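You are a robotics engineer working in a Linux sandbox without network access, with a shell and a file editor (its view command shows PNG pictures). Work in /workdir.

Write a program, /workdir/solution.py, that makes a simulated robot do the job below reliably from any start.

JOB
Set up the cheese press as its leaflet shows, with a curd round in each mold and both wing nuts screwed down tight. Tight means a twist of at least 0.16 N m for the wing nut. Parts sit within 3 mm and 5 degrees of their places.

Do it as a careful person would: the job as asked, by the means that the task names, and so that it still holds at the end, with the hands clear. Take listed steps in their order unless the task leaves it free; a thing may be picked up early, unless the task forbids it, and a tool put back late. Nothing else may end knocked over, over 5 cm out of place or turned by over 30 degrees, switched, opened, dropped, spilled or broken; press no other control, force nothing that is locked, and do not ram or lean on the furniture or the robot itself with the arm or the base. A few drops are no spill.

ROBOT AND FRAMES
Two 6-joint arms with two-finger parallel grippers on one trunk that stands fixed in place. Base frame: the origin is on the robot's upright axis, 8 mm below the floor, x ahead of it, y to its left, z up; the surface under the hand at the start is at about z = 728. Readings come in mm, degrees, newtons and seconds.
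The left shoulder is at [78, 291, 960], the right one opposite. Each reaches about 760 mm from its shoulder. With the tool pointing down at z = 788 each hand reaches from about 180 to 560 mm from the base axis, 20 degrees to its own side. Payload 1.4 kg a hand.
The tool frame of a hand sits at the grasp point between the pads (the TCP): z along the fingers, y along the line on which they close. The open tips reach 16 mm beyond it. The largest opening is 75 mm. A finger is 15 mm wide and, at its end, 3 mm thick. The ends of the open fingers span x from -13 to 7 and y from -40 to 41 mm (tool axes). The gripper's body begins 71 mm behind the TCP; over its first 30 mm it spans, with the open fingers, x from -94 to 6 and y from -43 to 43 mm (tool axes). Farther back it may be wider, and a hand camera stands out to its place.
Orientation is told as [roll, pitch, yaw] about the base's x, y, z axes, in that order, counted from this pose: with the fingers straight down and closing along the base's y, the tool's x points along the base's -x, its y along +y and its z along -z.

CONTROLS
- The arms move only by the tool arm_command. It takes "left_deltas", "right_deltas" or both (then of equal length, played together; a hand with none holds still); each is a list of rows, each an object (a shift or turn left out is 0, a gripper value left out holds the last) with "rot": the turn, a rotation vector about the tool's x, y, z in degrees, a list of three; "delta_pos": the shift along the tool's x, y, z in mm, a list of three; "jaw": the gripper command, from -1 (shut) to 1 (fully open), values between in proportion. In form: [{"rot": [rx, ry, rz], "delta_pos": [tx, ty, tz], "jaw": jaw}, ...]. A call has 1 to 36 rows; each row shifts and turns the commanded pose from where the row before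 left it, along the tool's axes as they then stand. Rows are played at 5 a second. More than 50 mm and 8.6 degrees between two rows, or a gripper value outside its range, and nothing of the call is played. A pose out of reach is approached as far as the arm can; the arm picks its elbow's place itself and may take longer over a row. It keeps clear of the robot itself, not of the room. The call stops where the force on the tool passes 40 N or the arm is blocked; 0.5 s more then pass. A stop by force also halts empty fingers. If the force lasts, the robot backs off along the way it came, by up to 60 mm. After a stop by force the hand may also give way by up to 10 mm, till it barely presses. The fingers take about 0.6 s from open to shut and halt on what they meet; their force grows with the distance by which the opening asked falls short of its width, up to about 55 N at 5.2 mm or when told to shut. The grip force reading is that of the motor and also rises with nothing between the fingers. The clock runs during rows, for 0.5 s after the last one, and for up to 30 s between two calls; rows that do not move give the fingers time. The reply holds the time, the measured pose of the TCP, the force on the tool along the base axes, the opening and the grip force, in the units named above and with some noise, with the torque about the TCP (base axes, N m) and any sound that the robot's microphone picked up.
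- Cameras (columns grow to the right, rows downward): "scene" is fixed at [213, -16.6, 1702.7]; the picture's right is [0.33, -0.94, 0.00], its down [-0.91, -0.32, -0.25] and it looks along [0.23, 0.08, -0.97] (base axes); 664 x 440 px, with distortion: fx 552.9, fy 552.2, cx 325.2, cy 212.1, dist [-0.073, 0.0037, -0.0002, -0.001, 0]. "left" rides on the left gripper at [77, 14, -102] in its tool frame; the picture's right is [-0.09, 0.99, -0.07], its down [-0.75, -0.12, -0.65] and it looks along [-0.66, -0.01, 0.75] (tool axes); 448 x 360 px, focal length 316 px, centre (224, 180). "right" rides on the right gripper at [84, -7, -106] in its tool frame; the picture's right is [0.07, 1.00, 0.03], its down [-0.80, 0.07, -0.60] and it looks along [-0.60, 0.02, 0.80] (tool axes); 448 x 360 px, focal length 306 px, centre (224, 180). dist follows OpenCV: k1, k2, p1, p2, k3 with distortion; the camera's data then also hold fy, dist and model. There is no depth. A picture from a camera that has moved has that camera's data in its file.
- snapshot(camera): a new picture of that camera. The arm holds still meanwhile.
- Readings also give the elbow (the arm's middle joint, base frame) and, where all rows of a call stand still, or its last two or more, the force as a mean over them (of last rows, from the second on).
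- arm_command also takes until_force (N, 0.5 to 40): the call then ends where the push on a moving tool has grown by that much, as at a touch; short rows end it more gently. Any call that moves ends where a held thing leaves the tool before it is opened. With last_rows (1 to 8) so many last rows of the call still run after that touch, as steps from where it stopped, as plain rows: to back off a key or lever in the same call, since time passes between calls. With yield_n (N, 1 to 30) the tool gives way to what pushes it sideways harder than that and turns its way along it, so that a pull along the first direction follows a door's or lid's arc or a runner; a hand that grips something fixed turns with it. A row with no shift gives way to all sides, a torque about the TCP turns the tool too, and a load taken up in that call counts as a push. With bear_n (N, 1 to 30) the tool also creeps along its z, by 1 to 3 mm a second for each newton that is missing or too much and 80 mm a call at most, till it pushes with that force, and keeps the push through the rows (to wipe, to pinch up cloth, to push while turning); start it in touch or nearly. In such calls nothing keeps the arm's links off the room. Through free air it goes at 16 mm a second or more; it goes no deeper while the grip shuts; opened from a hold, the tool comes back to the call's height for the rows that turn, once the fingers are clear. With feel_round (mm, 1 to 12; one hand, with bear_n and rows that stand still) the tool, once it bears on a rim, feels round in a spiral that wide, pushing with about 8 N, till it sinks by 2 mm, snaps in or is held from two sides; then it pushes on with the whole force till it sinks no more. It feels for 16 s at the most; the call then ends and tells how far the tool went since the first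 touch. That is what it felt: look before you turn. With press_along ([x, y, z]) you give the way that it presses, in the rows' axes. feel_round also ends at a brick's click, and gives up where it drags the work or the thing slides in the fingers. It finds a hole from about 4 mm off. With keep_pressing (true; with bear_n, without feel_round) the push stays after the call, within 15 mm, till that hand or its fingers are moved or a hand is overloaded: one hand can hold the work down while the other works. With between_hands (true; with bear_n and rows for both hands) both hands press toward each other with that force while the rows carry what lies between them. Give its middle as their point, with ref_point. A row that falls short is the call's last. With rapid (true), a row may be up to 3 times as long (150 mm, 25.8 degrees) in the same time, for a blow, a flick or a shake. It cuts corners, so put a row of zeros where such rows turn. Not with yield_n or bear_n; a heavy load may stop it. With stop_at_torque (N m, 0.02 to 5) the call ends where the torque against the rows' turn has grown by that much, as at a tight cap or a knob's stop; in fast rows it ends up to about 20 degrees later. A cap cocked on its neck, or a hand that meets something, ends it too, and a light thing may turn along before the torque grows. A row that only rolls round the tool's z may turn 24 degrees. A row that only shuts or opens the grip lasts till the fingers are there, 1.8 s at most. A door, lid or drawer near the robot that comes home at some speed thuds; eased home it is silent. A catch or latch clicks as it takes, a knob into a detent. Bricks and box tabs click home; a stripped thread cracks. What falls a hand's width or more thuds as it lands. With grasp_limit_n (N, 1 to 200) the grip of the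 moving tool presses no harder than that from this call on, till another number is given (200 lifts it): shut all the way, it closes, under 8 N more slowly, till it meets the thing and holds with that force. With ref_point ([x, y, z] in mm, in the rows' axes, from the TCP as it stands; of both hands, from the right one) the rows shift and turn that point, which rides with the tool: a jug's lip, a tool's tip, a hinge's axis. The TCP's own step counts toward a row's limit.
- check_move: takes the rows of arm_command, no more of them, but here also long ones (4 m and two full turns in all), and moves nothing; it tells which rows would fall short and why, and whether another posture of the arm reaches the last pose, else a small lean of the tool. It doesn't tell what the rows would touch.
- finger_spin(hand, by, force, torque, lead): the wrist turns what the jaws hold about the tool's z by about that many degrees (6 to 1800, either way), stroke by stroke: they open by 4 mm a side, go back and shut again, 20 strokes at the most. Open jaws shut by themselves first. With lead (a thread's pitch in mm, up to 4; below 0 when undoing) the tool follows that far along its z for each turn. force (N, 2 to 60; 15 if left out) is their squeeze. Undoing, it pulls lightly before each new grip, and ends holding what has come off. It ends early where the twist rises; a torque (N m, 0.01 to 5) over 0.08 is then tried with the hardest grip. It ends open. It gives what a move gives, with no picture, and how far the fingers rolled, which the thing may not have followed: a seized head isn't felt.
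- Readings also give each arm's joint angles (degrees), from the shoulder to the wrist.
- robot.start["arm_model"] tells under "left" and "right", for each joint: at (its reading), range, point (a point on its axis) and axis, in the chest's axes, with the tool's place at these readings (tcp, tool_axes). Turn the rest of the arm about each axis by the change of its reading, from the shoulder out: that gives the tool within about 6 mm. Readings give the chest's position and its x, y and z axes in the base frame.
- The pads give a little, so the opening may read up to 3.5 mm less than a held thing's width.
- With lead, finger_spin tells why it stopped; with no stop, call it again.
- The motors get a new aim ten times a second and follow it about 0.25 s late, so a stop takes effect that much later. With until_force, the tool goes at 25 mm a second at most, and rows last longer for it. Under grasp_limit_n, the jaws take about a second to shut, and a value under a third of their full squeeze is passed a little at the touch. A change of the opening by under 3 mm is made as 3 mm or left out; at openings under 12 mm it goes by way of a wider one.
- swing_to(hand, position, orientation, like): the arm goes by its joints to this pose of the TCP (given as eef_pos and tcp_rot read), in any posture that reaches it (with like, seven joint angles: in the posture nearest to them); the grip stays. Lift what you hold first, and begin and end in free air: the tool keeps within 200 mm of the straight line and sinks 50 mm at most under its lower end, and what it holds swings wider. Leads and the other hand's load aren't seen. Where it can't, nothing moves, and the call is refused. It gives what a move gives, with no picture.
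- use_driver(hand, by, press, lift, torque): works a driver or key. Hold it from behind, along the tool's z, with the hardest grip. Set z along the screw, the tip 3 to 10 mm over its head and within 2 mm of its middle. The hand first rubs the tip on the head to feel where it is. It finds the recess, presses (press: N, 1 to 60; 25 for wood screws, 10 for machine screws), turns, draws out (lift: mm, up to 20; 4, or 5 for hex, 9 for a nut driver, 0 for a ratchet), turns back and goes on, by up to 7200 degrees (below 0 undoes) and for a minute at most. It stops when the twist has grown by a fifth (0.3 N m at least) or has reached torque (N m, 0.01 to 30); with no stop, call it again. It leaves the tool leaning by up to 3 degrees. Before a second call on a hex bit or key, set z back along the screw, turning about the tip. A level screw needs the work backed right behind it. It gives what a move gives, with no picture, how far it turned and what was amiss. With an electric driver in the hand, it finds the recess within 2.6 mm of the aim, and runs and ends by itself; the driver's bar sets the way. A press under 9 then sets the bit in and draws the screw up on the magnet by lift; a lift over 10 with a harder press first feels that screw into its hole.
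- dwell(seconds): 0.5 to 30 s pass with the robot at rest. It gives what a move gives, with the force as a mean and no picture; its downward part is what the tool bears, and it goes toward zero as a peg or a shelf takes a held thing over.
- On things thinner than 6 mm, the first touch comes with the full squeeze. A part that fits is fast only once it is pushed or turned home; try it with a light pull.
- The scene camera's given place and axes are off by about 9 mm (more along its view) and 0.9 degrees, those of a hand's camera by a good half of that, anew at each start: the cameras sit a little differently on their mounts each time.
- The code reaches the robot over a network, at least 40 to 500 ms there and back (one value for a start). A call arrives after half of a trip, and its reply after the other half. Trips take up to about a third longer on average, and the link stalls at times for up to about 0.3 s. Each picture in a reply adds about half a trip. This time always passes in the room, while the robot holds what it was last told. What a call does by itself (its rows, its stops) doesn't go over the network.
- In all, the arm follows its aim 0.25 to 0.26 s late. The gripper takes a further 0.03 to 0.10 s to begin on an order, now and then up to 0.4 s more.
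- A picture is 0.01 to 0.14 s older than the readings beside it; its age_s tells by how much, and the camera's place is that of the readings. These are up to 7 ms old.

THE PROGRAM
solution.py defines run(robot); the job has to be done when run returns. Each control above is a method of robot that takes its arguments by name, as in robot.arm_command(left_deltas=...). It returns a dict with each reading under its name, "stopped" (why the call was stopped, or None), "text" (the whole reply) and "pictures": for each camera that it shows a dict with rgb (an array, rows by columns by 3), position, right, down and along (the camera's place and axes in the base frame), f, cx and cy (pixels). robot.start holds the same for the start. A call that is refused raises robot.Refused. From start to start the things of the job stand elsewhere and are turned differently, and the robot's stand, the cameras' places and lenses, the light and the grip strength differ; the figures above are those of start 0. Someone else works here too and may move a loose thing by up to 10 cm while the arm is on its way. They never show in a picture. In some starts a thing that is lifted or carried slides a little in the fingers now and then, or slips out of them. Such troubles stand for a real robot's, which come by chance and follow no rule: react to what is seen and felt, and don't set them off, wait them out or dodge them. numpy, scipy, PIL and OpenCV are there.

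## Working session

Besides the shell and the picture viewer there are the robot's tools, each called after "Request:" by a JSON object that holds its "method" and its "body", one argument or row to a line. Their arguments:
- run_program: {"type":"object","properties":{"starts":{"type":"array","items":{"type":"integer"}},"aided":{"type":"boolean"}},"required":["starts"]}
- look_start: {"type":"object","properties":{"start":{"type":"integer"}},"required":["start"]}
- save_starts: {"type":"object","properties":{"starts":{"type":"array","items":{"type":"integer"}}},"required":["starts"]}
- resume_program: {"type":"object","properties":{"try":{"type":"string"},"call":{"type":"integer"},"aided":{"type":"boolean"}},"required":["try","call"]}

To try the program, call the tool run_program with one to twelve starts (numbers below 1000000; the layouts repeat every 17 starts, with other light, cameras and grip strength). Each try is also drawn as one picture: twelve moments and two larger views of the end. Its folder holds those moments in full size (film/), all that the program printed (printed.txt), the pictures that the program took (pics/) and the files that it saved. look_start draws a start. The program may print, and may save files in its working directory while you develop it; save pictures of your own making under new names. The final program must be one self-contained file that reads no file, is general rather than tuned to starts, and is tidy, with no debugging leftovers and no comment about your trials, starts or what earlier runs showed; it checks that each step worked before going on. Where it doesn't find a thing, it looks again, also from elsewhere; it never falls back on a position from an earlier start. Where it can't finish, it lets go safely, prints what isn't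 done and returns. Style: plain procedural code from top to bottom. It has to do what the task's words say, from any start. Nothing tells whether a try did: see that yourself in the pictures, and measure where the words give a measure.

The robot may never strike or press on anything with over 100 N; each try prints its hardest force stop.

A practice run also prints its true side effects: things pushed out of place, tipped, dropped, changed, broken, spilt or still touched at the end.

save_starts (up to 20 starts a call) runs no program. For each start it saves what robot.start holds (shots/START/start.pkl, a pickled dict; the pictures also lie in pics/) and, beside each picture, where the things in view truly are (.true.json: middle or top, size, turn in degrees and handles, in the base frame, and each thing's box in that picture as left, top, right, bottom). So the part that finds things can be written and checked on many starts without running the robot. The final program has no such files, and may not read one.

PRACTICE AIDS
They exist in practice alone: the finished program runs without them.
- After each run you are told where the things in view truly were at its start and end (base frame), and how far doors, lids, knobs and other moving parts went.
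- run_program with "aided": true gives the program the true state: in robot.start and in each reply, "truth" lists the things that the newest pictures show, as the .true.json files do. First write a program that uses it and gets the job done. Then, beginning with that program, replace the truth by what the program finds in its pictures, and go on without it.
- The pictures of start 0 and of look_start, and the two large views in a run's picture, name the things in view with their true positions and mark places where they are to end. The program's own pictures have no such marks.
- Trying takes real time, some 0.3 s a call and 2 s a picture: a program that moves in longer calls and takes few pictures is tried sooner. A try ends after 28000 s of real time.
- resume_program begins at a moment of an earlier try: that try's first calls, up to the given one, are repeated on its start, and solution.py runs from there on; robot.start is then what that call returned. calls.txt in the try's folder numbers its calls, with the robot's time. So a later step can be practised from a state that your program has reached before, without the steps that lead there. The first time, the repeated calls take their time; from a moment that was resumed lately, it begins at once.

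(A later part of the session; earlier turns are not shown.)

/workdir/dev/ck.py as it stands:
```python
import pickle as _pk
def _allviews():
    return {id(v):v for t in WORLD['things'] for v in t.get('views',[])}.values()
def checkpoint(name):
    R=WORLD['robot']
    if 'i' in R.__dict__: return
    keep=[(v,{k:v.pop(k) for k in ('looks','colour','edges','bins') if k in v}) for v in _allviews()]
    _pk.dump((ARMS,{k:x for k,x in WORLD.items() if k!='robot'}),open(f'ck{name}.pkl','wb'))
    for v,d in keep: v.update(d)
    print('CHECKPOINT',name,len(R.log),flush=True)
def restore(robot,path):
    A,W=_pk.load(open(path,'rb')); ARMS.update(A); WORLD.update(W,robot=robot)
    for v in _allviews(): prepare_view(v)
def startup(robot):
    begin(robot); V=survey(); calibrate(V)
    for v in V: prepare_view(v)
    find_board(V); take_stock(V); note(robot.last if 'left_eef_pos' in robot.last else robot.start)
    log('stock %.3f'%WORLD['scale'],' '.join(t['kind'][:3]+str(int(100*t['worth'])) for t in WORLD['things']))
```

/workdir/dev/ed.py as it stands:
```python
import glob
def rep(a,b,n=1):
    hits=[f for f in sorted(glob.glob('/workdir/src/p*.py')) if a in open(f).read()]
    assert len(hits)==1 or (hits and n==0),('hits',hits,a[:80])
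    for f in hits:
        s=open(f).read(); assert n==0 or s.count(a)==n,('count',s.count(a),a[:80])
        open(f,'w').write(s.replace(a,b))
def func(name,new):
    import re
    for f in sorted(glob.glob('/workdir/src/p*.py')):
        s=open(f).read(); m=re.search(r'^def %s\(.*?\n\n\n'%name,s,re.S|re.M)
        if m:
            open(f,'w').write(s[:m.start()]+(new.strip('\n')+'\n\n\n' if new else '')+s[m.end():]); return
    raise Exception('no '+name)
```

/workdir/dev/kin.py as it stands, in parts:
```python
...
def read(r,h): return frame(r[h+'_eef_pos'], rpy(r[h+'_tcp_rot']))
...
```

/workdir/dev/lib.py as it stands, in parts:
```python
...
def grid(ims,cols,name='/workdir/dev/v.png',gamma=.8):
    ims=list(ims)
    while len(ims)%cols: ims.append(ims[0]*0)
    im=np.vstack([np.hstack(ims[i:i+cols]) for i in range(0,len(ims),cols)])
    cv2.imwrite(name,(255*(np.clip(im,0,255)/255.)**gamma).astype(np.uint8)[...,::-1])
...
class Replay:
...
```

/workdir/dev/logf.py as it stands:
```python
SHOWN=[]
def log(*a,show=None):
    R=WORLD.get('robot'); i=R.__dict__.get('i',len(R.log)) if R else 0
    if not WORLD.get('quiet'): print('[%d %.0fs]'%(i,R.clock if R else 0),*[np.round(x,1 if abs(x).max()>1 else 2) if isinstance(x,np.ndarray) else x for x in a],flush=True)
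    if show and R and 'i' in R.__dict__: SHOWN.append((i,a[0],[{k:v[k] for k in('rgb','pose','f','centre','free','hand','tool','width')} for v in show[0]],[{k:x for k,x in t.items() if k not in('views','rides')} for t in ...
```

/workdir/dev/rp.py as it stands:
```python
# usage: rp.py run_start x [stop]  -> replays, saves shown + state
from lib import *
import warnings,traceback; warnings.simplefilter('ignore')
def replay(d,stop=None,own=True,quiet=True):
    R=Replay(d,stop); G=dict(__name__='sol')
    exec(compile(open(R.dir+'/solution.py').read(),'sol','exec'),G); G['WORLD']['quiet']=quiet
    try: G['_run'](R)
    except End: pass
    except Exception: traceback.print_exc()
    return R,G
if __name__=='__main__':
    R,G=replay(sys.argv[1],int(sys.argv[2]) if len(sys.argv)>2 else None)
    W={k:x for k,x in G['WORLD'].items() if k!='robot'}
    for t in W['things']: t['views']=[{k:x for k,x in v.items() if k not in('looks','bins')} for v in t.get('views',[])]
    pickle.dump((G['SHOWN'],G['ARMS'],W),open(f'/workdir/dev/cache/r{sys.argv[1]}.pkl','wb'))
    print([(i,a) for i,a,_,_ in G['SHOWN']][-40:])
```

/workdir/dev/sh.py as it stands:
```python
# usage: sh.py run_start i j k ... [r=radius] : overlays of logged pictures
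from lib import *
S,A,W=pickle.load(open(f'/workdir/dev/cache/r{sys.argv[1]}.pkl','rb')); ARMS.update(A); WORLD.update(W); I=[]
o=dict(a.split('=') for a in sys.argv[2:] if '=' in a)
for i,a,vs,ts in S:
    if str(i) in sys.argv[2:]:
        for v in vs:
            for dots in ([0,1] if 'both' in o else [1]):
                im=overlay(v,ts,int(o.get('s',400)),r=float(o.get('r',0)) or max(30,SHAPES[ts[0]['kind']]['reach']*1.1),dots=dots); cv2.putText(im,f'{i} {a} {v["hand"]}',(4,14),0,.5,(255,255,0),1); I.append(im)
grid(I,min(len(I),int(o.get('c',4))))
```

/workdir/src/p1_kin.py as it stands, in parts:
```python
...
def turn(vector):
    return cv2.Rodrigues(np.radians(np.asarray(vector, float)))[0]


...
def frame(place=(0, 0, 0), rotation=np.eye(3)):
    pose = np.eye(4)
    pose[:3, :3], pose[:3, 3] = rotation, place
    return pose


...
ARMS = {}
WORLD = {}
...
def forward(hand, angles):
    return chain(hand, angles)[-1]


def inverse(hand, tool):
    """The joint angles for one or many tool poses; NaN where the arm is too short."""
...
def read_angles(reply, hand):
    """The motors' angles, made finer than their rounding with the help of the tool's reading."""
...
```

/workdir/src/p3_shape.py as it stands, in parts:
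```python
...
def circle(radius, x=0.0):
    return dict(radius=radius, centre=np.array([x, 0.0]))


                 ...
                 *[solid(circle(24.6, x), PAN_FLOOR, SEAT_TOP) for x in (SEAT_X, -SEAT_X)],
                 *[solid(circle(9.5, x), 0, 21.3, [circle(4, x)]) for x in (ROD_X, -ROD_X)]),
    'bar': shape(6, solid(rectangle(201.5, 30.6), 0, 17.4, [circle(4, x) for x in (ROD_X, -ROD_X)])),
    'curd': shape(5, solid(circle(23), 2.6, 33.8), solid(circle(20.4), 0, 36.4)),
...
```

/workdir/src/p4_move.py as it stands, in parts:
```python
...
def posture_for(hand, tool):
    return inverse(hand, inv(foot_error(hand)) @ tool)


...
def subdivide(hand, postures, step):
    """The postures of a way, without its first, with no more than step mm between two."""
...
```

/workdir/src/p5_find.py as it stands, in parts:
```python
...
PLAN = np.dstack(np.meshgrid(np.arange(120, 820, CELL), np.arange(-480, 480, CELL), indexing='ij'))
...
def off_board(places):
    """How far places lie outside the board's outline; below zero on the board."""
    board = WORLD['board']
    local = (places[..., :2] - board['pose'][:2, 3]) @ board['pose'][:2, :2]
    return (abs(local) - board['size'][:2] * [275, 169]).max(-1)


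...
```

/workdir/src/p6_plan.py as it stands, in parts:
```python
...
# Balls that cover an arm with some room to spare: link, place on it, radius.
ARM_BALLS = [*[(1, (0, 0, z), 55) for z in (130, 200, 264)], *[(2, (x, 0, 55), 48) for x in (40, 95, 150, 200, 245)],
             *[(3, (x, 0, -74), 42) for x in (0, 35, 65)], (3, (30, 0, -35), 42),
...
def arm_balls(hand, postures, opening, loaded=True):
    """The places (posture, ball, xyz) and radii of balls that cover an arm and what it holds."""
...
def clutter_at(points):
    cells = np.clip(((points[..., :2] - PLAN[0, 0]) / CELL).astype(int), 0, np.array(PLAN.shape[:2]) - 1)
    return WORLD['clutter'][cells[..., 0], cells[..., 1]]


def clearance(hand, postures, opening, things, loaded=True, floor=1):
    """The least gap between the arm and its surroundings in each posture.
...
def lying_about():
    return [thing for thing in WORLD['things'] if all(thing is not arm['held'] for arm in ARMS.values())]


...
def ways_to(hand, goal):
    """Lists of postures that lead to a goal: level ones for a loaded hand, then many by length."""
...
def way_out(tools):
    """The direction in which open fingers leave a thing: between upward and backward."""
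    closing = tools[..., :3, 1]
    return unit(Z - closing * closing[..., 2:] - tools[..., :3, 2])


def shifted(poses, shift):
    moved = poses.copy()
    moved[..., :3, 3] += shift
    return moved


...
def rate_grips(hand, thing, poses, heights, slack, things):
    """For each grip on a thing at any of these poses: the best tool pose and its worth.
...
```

Request:
{"method": "run_program", "body": {
  "starts": [102,107,109],
  "aided": true
}}

```text
start 102: the program ran to its end; ended at 78 s after 52 calls; force stops 0; side effects: none; picture: runs/014_start102/film.png
truly, at the start (base frame, mm): press base middle [468.0, -3.0, 829.0], turned -97.0 degrees; drip pan middle [350.0, 17.0, 752.0], turned 83.0 degrees; pressure bar middle [234.0, -2.0, 750.0], turned -97.0 degrees; curd round middle [386.0, 215.0, 760.0], turned 84.0 degrees; cheese mold middle [575.0, 203.0, 764.0], turned -162.0 degrees; wooden follower middle [567.0, 111.0, 756.0], turned -108.0 degrees; blue spring middle [455.0, 128.0, 754.0], turned 167.0 degrees; thick washer middle [311.0, 205.0, 746.0], turned -27.0 degrees; curd round middle [452.0, -211.0, 760.0], turned -65.0 degrees; cheese mold middle [562.0, -147.0, 766.0], turned -108.0 degrees; wooden follower middle [346.0, -187.0, 762.0], turned -1.0 degrees; blue spring middle [264.0, -142.0, 754.0], turned -14.0 degrees; thick washer middle [285.0, -180.0, 746.0], turned -134.0 degrees; wing nut middle [245.0, 138.0, 750.0], turned -119.0 degrees; wing nut middle [289.0, -242.0, 752.0], turned 33.0 degrees; blue work board middle [376.0, 9.0, 735.0], turned -90.0 degrees
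truly, at the end (base frame, mm): press base middle [468.0, -3.0, 829.0], turned -97.0 degrees; drip pan middle [350.0, 17.0, 752.0], turned 83.0 degrees; pressure bar middle [234.0, -2.0, 750.0], turned -97.0 degrees; curd round middle [386.0, 215.0, 760.0], turned 84.0 degrees; cheese mold middle [575.0, 203.0, 764.0], turned -162.0 degrees; wooden follower middle [567.0, 111.0, 756.0], turned -108.0 degrees; blue spring middle [455.0, 128.0, 754.0], turned 167.0 degrees; thick washer middle [311.0, 205.0, 746.0], turned -27.0 degrees; curd round middle [452.0, -211.0, 760.0], turned -65.0 degrees; cheese mold middle [562.0, -147.0, 766.0], turned -108.0 degrees; wooden follower middle [346.0, -187.0, 762.0], turned -1.0 degrees; blue spring middle [264.0, -142.0, 754.0], turned -14.0 degrees; thick washer middle [285.0, -180.0, 746.0], turned -134.0 degrees; wing nut middle [245.0, 138.0, 750.0], turned -119.0 degrees; wing nut middle [289.0, -242.0, 752.0], turned 33.0 degrees; napkin middle [280.0, -374.0, 748.0], its own corners [[359.0, -297.0, 773.0], [201.0, -307.0, 742.0], [210.0, -439.0, 733.0], [365.0, -410.0, 739.0]], 24% lying open
[52 78s] stock 1.017 bas62 pan60 bar75 cur72 cur71 mol56 mol55 fol68 fol49 spr61 spr53 was68 was67 nut52 nut47
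CHECKPOINT s 52
[52 78s] spot [318.   -3.  739.1] ['pan']
[52 78s] take pan [338.   13.3 751. ] tilt 1 left 68 -10.8
Traceback (most recent call last):
  File "solution.py", line 1537, in run
    try: _run(R)
         ~~~~^^^
  File "solution.py", line 1502, in run
    place_base(b)
    ~~~~~~~~~~^^^
  File "solution.py", line 1468, in place_base
    move_to(thing, free_spots(thing, others + [dict(base, pose=spot)]))
    ~~~~~~~^^^^^^^^^^^^^^^^^^^^^^^^^^^^^^^^^^^^^^^^^^^^^^^^^^^^^^^^^^^^
  File "solution.py", line 1402, in move_to
    hand = take(thing, goals, (0, 35))
  File "solution.py", line 1361, in take
    travel(hand, posture_for(hand, shifted(tool, 45 * way_out(tool))), rest=3)
    ~~~~~~^^^^^^^^^^^^^^^^^^^^^^^^^^^^^^^^^^^^^^^^^^^^^^^^^^^^^^^^^^^^^^^^^^^^
  File "solution.py", line 1107, in travel
    raise RuntimeError(f'no free way for the {hand} arm')
RuntimeError: no free way for the left arm
real 134 s, robot 62 s

start 107: the program ran to its end; ended at 229 s after 108 calls; force stops 0; side effects: press base is still touched; picture: runs/014_start107/film.png
truly, at the start (base frame, mm): press base middle [629.0, 26.0, 824.0], turned -171.0 degrees; drip pan middle [435.0, -60.0, 751.0], turned -92.0 degrees; pressure bar middle [383.0, -29.0, 749.0], turned 88.0 degrees; curd round middle [497.0, 137.0, 758.0], turned -93.0 degrees; cheese mold middle [613.0, -85.0, 769.0], turned -87.0 degrees; wooden follower middle [484.0, 220.0, 760.0], turned -36.0 degrees; blue spring middle [354.0, 210.0, 753.0], turned -28.0 degrees; thick washer middle [420.0, 165.0, 745.0], turned -162.0 degrees; curd round middle [561.0, -248.0, 758.0], turned 158.0 degrees; cheese mold middle [640.0, -241.0, 769.0], turned -2.0 degrees; wooden follower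 middle [536.0, -121.0, 760.0], turned -75.0 degrees; blue spring middle [379.0, -152.0, 753.0], turned 149.0 degrees; thick washer middle [394.0, -204.0, 745.0], turned -40.0 degrees; wing nut middle [301.0, 183.0, 736.0], turned -26.0 degrees; wing nut middle [423.0, -240.0, 750.0], turned 118.0 degrees; folded red t-shirt middle [414.0, 380.0, 759.0], turned -87.0 degrees
truly, at the end (base frame, mm): press base middle [416.0, 15.0, 861.0], turned 115.0 degrees; drip pan middle [472.0, -214.0, 751.0], turned -75.0 degrees; pressure bar middle [478.0, -14.0, 749.0], turned -87.0 degrees; curd round middle [497.0, 137.0, 758.0], turned -93.0 degrees; cheese mold middle [614.0, -91.0, 769.0], turned -89.0 degrees; wooden follower middle [484.0, 220.0, 760.0], turned -36.0 degrees; blue spring middle [354.0, 210.0, 753.0], turned -28.0 degrees; thick washer middle [420.0, 165.0, 745.0], turned -162.0 degrees; curd round middle [561.0, -248.0, 758.0], turned 158.0 degrees; cheese mold middle [640.0, -241.0, 769.0], turned -2.0 degrees; wooden follower middle [536.0, -121.0, 760.0], turned -75.0 degrees; wing nut middle [301.0, 183.0, 736.0], turned -26.0 degrees; blue work board middle [494.0, -19.0, 734.0], turned -88.0 degrees; folded red t-shirt middle [414.0, 380.0, 759.0], turned -87.0 degrees; folded yellow t-shirt middle [412.0, 383.0, 738.0], turned -90.0 degrees; teal t-shirt middle [677.0, 386.0, 766.0], its own corners (two of the hem, then the upper outer ends) [[655.0, 355.0, 734.0], [663.0, 413.0, 733.0], [642.0, 479.0, 733.0], [722.0, 337.0, 733.0]], the middle of its top edge [680.0, 421.0, 792.0], 17% lying open
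 52
[52 76s] spot [390.   -3.  734.6] ['pan', 'bar']
[52 76s] take pan [441.5 -56.2 746.4] tilt 1 right 59 -11.4
[54 109s] still pan [ 1.2  1.2 -0.2] [0.66 0.66 0.66 0.63 0.62 0.63 0.62] 192
[56 111s] still pan [ 0.03  0.08 -0.04] [0.67 0.67 0.64 0.62 0.62 0.64 0.66] 177
[57 113s] at [-0.5 -1.3  0.1]
[58 114s] closed pan 2.0 2.9437267487352012
[60 116s] grip pan [-0.37 -0.    0.79] [0.4  0.26 0.3 ] [0.7] [156]
[62 120s] grip pan [-0.47  0.56  0.34] [0.42 0.08 0.01] [0.71] [156]
[72 130s] moved pan [0.6 1.2 0.3] [ 0.08  0.23 -0.09] [0.66 0.5 ] [205 122]
[72 130s] take bar [390.3 -24.4 743.1] tilt 3 right 32 -12.0
[74 141s] still bar [-3.1 -0.   1. ] [0.87 0.64 0.88 0.78 0.82 0.82 0.79] 67
[76 143s] still bar [ 0.17 -0.26 -0.09] [0.66 0.86 0.75 0.81 0.82 0.82 0.81] 69
[78 146s] at [-1.5  0.2  0. ]
[79 147s] closed bar 29.6 30.026012837099056
[81 149s] grip bar [ 0.05 -0.31  0.59] [ 0.05 -0.71  0.3 ] [0.83] [39]
[84 165s] grip bar [ 0.55  0.33 -0.18] [-0.18  0.08 -0.25] [0.84] [39]
[93 175s] moved bar [ 1.5 -1.4 -0.2] [-0.38 -0.01  0.55] [0.85 0.8 ] [68 74]
[93 175s] take base [634.   29.9 818.5] tilt 1 right 140 -7.0
[96 188s] still base [ 0.3  -0.45 -0.85] [0.67 0.68 0.66 0.69 0.69 0.61 0.7 ] 130
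[98 189s] still base [-0.8  1.6 -0.3] [0.67 0.67 0.67 0.69 0.6  0.69 0.73] 129
[101 193s] at [ 1.2 -2.2  0.2]
[102 194s] closed base 6.6 6.476198847217443
[104 196s] grip base [-2.7  0.   1.1] [ 0.1 -1.7  0.4] [0.78] [86]
Traceback (most recent call last):
  File "solution.py", line 1537, in run
    try: _run(R)
         ~~~~^^^
  File "solution.py", line 1502, in run
    place_base(b)
    ~~~~~~~~~~^^^
  File "solution.py", line 1469, in place_base
    move_to(base, [spot])
    ~~~~~~~^^^^^^^^^^^^^^
  File "solution.py", line 1405, in move_to
    check_grip(hand, watch(OTHER[hand], thing['pose'][:3, 3], thing['kind'] == 'base'))
                     ~~~~~^^^^^^^^^^^^^^^^^^^^^^^^^^^^^^^^^^^^^^^^^^^^^^^^^^^^^^^^^^^^
  File "solution.py", line 1320, in watch
    vantage(hand, place, (290, 340), (30, 45, 60, 75), lambda sight: 4 * cdist(sight, sights).min(1))
    ~~~~~~~^^^^^^^^^^^^^^^^^^^^^^^^^^^^^^^^^^^^^^^^^^^^^^^^^^^^^^^^^^^^^^^^^^^^^^^^^^^^^^^^^^^^^^^^^^
  File "solution.py", line 1228, in vantage
    travel(hand, postures[worth.argmax()], rest=3)
    ~~~~~~^^^^^^^^^^^^^^^^^^^^^^^^^^^^^^^^^^^^^^^^
  File "solution.py", line 1107, in travel
    raise RuntimeError(f'no free way for the {hand} arm')
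RuntimeError: no free way for the left arm
real 329 s, robot 237 s

start 109: the program ran to its end; ended at 255 s after 131 calls; force stops 0; side effects: none; picture: runs/014_start109/film.png
truly, at the start (base frame, mm): press base middle [603.0, -11.0, 829.0], turned -80.0 degrees; drip pan middle [438.0, 14.0, 752.0], turned -87.0 degrees; pressure bar middle [363.0, -8.0, 750.0], turned 92.0 degrees; curd round middle [722.0, 63.0, 752.0], turned -82.0 degrees; cheese mold middle [523.0, 133.0, 770.0], turned 24.0 degrees; wooden follower middle [533.0, 246.0, 762.0], turned -1.0 degrees; blue spring middle [449.0, 129.0, 754.0], turned -60.0 degrees; thick washer middle [467.0, 238.0, 745.0], turned -139.0 degrees; curd round middle [556.0, -232.0, 760.0], turned -165.0 degrees; cheese mold middle [659.0, -230.0, 770.0], turned -165.0 degrees; wooden follower middle [417.0, -187.0, 762.0], turned -54.0 degrees; blue spring middle [368.0, -178.0, 754.0], turned -41.0 degrees; thick washer middle [374.0, -222.0, 745.0], turned 87.0 degrees; wing nut middle [375.0, 211.0, 749.0], turned 124.0 degrees; wing nut middle [396.0, -274.0, 751.0], turned 137.0 degrees; folded red t-shirt middle [416.0, 396.0, 760.0], turned -87.0 degrees
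truly, at the end (base frame, mm): press base middle [361.0, -6.0, 829.0], turned -89.0 degrees; drip pan middle [466.0, -68.0, 752.0], turned -90.0 degrees; pressure bar middle [329.0, 205.0, 750.0], turned -60.0 degrees; curd round middle [722.0, 63.0, 752.0], turned -82.0 degrees; cheese mold middle [523.0, 133.0, 770.0], turned 24.0 degrees; wooden follower middle [533.0, 246.0, 762.0], turned -1.0 degrees; curd round middle [556.0, -232.0, 760.0], turned -165.0 degrees; cheese mold middle [659.0, -230.0, 770.0], turned -165.0 degrees; wooden follower middle [417.0, -187.0, 762.0], turned -54.0 degrees; blue spring middle [368.0, -178.0, 754.0], turned -41.0 degrees; thick washer middle [374.0, -222.0, 745.0], turned 87.0 degrees; wing nut middle [376.0, 209.0, 749.0], turned 124.0 degrees; wing nut middle [396.0, -274.0, 751.0], turned 137.0 degrees; folded red t-shirt middle [416.0, 396.0, 760.0], turned -87.0 degrees; napkin middle [418.0, -390.0, 747.0], its own corners [[507.0, -315.0, 739.0], [333.0, -326.0, 733.0], [381.0, -455.0, 738.0], [511.0, -429.0, 755.0]], 25% lying open; folded yellow t-shirt middle [414.0, 399.0, 739.0], turned -89.0 degrees
[52 76s] stock 1.020 bas57 pan58 bar74 cur65 cur48 mol63 mol56 fol69 fol68 spr58 spr56 was67 was65 nut44 nut43
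CHECKPOINT s 52
[52 76s] spot [363.   -3.  733.4] ['pan', 'bar']
[52 76s] take pan [440.2  17.4 745.7] tilt 1 right 59 -8.9
[54 110s] still pan [1.9 0.1 0.2] [0.61 0.6  0.64 0.59 0.63 0.6  0.62] 197
[56 112s] still pan [-0.8  1.1 -0.2] [0.59 0.64 0.59 0.63 0.59 0.63 0.72] 171
[57 113s] at [-0.3 -0.1  1.3]
[58 115s] closed pan 2.1 3.061303471969187
[60 117s] grip pan [-0.29  0.59 -0.22] [ 0.43 -0.11 -0.04] [0.7] [122]
[62 123s] grip pan [-0.14  0.11  0.25] [-0.   -0.12 -0.01] [0.68] [123]
[72 134s] moved pan [ 5.4 -0.   0.6] [-0.1 -1.3 -0.6] [0.67 0.52] [183 213]
[72 134s] take bar [365.9  -5.6 742.5] tilt 4 right 24 -11.7
[74 139s] still bar [ 1.2 -0.   0.2] [0.9  0.9  0.85 0.88 0.84 0.64 0.85] 70
[76 141s] still bar [-0.55 -0.03 -0.55] [0.9  0.86 0.88 0.85 0.63 0.84 0.84] 47
[79 144s] at [ 0.4  1.6 -2.1]
[80 146s] closed bar 30.9 31.225295414085707
[82 148s] grip bar [-0.1 -0.1  0.3] [-0.03  0.38  0.12] [0.79] [26]
[84 159s] grip bar [ 0.03 -0.08  0.57] [-0.   1.1  0.1] [0.86] [26]
[95 171s] moved bar [-2.1 -1.2  0.7] [0.41 0.9  0.2 ] [0.76 0.65] [ 56 114]
[95 171s] take base [605.   -6.  821.3] tilt 0 right 259 -4.9
[97 181s] still base [-0.1  1.3  0.4] [0.6  0.59 0.69 0.78 0.6  0.58 0.68] 60
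[99 183s] still base [ 0.44 -0.37  0.5 ] [0.6  0.68 0.79 0.6  0.58 0.69 0.73] 56
[102 186s] at [-1.4  0.3 -1.3]
[103 188s] closed base 6.9 6.734867638332211
[105 190s] grip base [-19.1  -3.2  16.6] [ 5.6 -3.8  5.7] [0.79] [60]
[109 199s] grip base [-3.8 -3.6  7. ] [4.7 0.1 5.2] [0.63 0.53] [110 177]
[118 209s] moved base [ 0.69 -0.82  0.78] [ 0.  -0.1  1.7] [0.7  0.55] [110 219]
CHECKPOINT b 120
[122 219s] tip
[125 230s] hole
[128 242s] tip
[130 249s] hole
real 362 s, robot 257 s
```

```bash
cd /workdir/dev && python rp.py 014_start109 | tail -1 | cut -c1-100; python sh.py 014_start109 122 125 128 130 s=400 c=4 r=16 both=1 && python - <<'EOF'
import cv2
im=cv2.imread('/workdir/dev/v.png'); import numpy as np
cv2.imwrite('/workdir/dev/v.png',np.hstack([im[:400,:400],im[:400,800:1200],im[400:,:400],im[400:,800:1200]]))
EOF
cat >> lib.py <<'EOF'
exec(open('/workdir/dev/ck.py').read())
def ck(run,name): restore(None,sorted(glob.glob(f'/workdir/runs/*{run}'))[-1]+f'/ck{name}.pkl'); return WORLD['things']
EOF
cat > t12.py <<'EOF'
from lib import *
T=ck('014_start102','s'); th=T[1]; hand='left'
tool = rate_grips(hand, th, [th['pose']], (), 14, lying_about())[0][68]
goal=posture_for(hand, shifted(tool, 45 * way_out(tool))); print(goal,ARMS[hand]['posture'])
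for way in ways_to(hand,goal)[:2]:
    P=np.vstack([ARMS[hand]['posture'], subdivide(hand, [ARMS[hand]['posture'], *way, goal], 20)])
    print(clearance(hand,P,75,T).round(0)); print(clearance(hand,P,75,[]).round(0))
EOF
python t12.py
```

```text
[(57, 'at'), (60, 'grip'), (62, 'grip'), (72, 'moved'), (79, 'at'), (82, 'grip'), (84, 'grip'), (95,
[-59.91  55.78 -20.44 -19.38  12.13 -36.06] [ -0.31 -14.73  21.15 -10.69  -0.63   0.11]
[37. 38. 39. 39. 40. 40. 40. 40. 40. 39. 38. 37. 36. 34. 33. 31. 29. 26. 24. 21. 18. 15. 12.  9.  5.  2.  0.  4.  7. 10. 13.]
[37. 38. 39. 39. 40. 40. 40. 40. 40. 39. 38. 37. 36. 34. 33. 31. 29. 26. 24. 21. 18. 15. 12.  9.  5.  2.  0.  4.  7. 10. 13.]
[37. 38. 39. 39. 40. 40. 40. 40. 40. 39. 39. 38. 37. 36. 35. 33. 33. 31. 29. 27. 24. 21. 18. 14. 11.  7.  3. -1.  3.  7. 10. 13.]
[37. 38. 39. 39. 40. 40. 40. 40. 40. 39. 39. 38. 37. 36. 35. 33. 33. 31. 29. 27. 24. 21. 18. 14. 11.  7.  3. -1.  3.  7. 10. 13.]
```

View /workdir/dev/v.png

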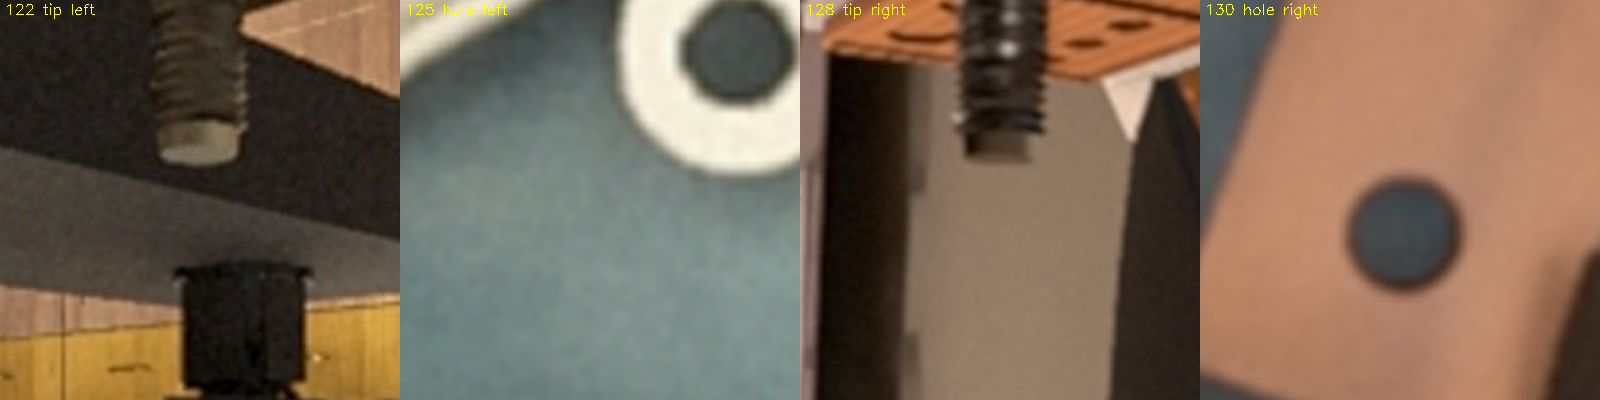

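```bash
cd /workdir/dev && cat >> t12.py <<'EOF'
pts,r=arm_balls(hand,P[-5:-4],75); o,s=arm_balls('right',ARMS['right']['posture'],75)
print((cdist(pts[0],o)-s-r[:,None]).min()); c=clutter_at(pts)[0]; k=np.where(c>0,pts[0,:,2]-727-c-r,99).argmin(); print(pts[0,k],r[k],c[k]); print(pts[0].min(0),WORLD['board']['pose'][:3,3],WORLD['board']['size'],WORLD['board']['score'])
im=np.clip(WORLD['clutter']*3,0,255)[::-1,::-1]; im=np.dstack([im,im,(off_board(PLAN)<0)[::-1,::-1]*200]); grid([cv2.resize(im.astype(np.uint8),None,fx=2,fy=2)],1)
EOF
python t12.py | tail -3
```

```text
133.64420373315994
[360.94  56.21 839.79] 1.4787500000000002 0.0
[125.28 -90.99 836.07] [363.88   5.46 739.07] [1.02 1.   1.  ] 0.6877725199141252
```

```bash
cd /workdir/dev && cat > e1.py <<'EOF'
from ed import *
rep("for z in (130, 200, 264)]","for z in (190, 264)]")
rep("[circle(4, x)]","[circle(4.5, x)]")
rep("[circle(4, x) for","[circle(4.5, x) for")
EOF
python e1.py; cat > t13.py <<'EOF'
from lib import *
R=Replay(sys.argv[1]); h=sys.argv[2]; a,b=int(sys.argv[3]),int(sys.argv[4])
P=forward(h,read_angles(R.start,h))
for i,(n,k,o) in enumerate(R.log):
    rows=k.get(h+'_deltas',[])
    for r in rows: P=P@frame(r.get('delta_pos',[0,0,0]),turn(r.get('rot',[0,0,0])))
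    if isinstance(o,str) or 'left_eef_pos' not in o: continue
    if a<=i+1<=b and (rows or k.get('hand')==h):
        q=read_angles(o,h); print(i+1,len(rows),q.round(1),'cmd-q',(inverse(h,P)-q).round(1),np.round(o[h+'_eef_pos']),o[h+'_contact_force'],o[h+'_wrist_torque'],o[h+'_grip_width'])
    if (o['stopped'] and rows) or k.get('hand')==h: P=forward(h,read_angles(o,h))
EOF
python t13.py 014_start109 right 100 118; python t13.py 014_start107 right 100 118
```

```text
100 4 [ 21.7  53.6 -37.6 -53.5  -8.7  -9.6] cmd-q [-0.1  1.4 -0.  -0.7  0.6  0.5] [620. -96. 890.] [-1.9, -0.5, -0.3] [-0.06, 0.04, -0.03] 20.8
101 3 [ 21.7  53.7 -37.5 -53.6  -9.1  -9.6] cmd-q [-0.1  1.5  0.5 -0.8 -0.5  0.3] [620. -97. 890.] [0.1, -0.1, 1.5] [0.02, 0.08, 0.01] 20.8
102 3 [ 21.7  53.7 -37.6 -53.5  -9.   -9.6] cmd-q [-0.1  1.4  0.6 -0.9 -0.5 -0.1] [620. -97. 889.] [-2.6, -0.2, 0.6] [0.05, 0.06, 0.03] 20.8
103 3 [ 21.7  53.8 -37.7 -53.5  -9.3  -9.6] cmd-q [-0.   1.3  0.7 -0.9 -0.1 -0.1] [621. -98. 889.] [-4.1, -0.9, 1.2] [-0.04, 0.02, 0.02] 6.9
104 6 [ 21.9  50.8 -36.5 -46.   -8.5  -9.9] cmd-q [ 0.1 -4.  -0.6 -1.6  0.4 -0.6] [ 592. -104.  898.] [9.9, 5.0, -5.1] [-0.23, -0.08, -0.01] 6.8
106 25 [ 39.1   2.6  28.1 -58.1 -19.5 -25.9] cmd-q [ 0.4 -2.8 -0.8 -5.2 -0.1 -2.1] [ 353. -110.  922.] [3.4, 1.8, -5.1] [-0.48, 0.13, 0.02] 6.9
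110 5 [ 37.7   3.5  29.  -63.3 -14.2 -19.8] cmd-q [-0.3 -0.6 -0.6 -5.9  2.1 -0.7] [ 362. -100.  916.] [-0.3, 0.2, -2.0] [-0.55, 0.06, -0.05] 6.9
111 4 [ 37.6   4.9  32.3 -68.7 -14.  -19.5] cmd-q [-0.2 -0.3 -0.4 -5.7  1.8 -1.4] [364. -99. 897.] [0.6, 0.2, -2.5] [-0.47, 0.07, 0.0] 6.9
112 5 [ 37.5   5.6  33.2 -71.3 -13.7 -20. ] cmd-q [ 0.  -0.1  0.2 -5.9  2.  -2. ] [367. -96. 892.] [-1.1, -0.4, 3.2] [-0.35, 0.13, 0.04] 6.9
113 3 [ 37.4   5.7  33.2 -71.1 -13.9 -19.8] cmd-q [-0.1  1.3  0.7 -1.   1.  -0.8] [367. -97. 892.] [-3.7, -2.5, 4.0] [-0.11, -0.16, 0.05] 6.9
114 3 [ 37.4   6.4  33.2 -71.1 -13.6 -20.2] cmd-q [-0.1  0.6  0.7 -1.   0.7 -0.4] [366. -96. 887.] [-0.7, -1.2, 1.0] [-0.08, 0.05, 0.01] 16.9
115 4 [ 37.3   2.3  27.7 -62.9 -13.3 -20.1] cmd-q [-0.  -0.3 -0.7  0.9  0.6 -0.4] [367. -96. 930.] [0.0, 0.7, -1.6] [0.0, -0.09, -0.03] 16.9
116 3 [ 37.3   2.3  27.7 -62.8 -13.1 -20.1] cmd-q [-0.  -0.3 -0.7  0.8  0.4 -0.4] [366. -96. 930.] [-0.7, 0.8, -1.5] [0.0, -0.08, -0.01] 75.0
100 3 [ 27.1  58.3 -37.  -50.6  26.7  35.7] cmd-q [ 0.5 -0.3 -0.3 -1.  -0.  -0.7] [551.  10. 844.] [-1.7, -1.4, -1.1] [-0.04, 0.02, 0.01] 20.7
101 3 [ 27.1  58.2 -36.9 -50.7  26.7  35.6] cmd-q [ 0.5 -1.1 -0.7  0.4  0.3 -0.6] [551.  10. 845.] [1.6, -0.1, -1.6] [-0.04, -0.03, 0.05] 20.7
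102 3 [ 27.2  58.2 -37.  -50.5  26.8  35.4] cmd-q [ 0.4 -1.1 -0.6  0.2  0.2 -0.4] [550.  10. 844.] [0.2, -1.0, -0.1] [0.18, 0.03, -0.03] 6.6
103 7 [ 25.9  55.3 -35.8 -43.3  27.3  36.5] cmd-q [-0.2 -4.  -1.7 -1.3  0.8  1. ] [532. -12. 857.] [0.5, 1.0, -6.5] [0.02, 0.16, -0.06] 6.6
105 36 [ 27.  -13.4  -2.1 -20.4  18.8  31.3] cmd-q [ 0.5 -0.9 -0.6 -5.2 -1.3  0.3] [ 302. -141. 1124.] [1.9, 0.0, -3.1] [0.13, 0.4, 0.06] 6.6
106 36 [ 47.1   4.6   1.9 -16.1 -10.4 -47.6] cmd-q [ 0.5 -0.1  0.   1.  -2.1 -0.8] [ 265.  -77. 1010.] [0.3, -0.5, -3.6] [0.32, 0.06, 0.04] 6.6
107 36 [ 56.3  48.3 -38.7 -15.8 -32.6 -83.5] cmd-q [ 0.1  0.2 -2.6  0.3 -4.4  0.2] [375.  78. 918.] [-5.1, -8.7, -7.5] [0.36, 0.22, 0.0] 6.6
108 5 [ 56.5  52.7 -41.5 -16.  -36.3 -83.3] cmd-q [-0.1  2.  -2.1  0.4 -1.4 -0. ] [386.  79. 898.] [-2.9, -3.6, 0.2] [-0.1, -0.07, -0.07] 6.6
```

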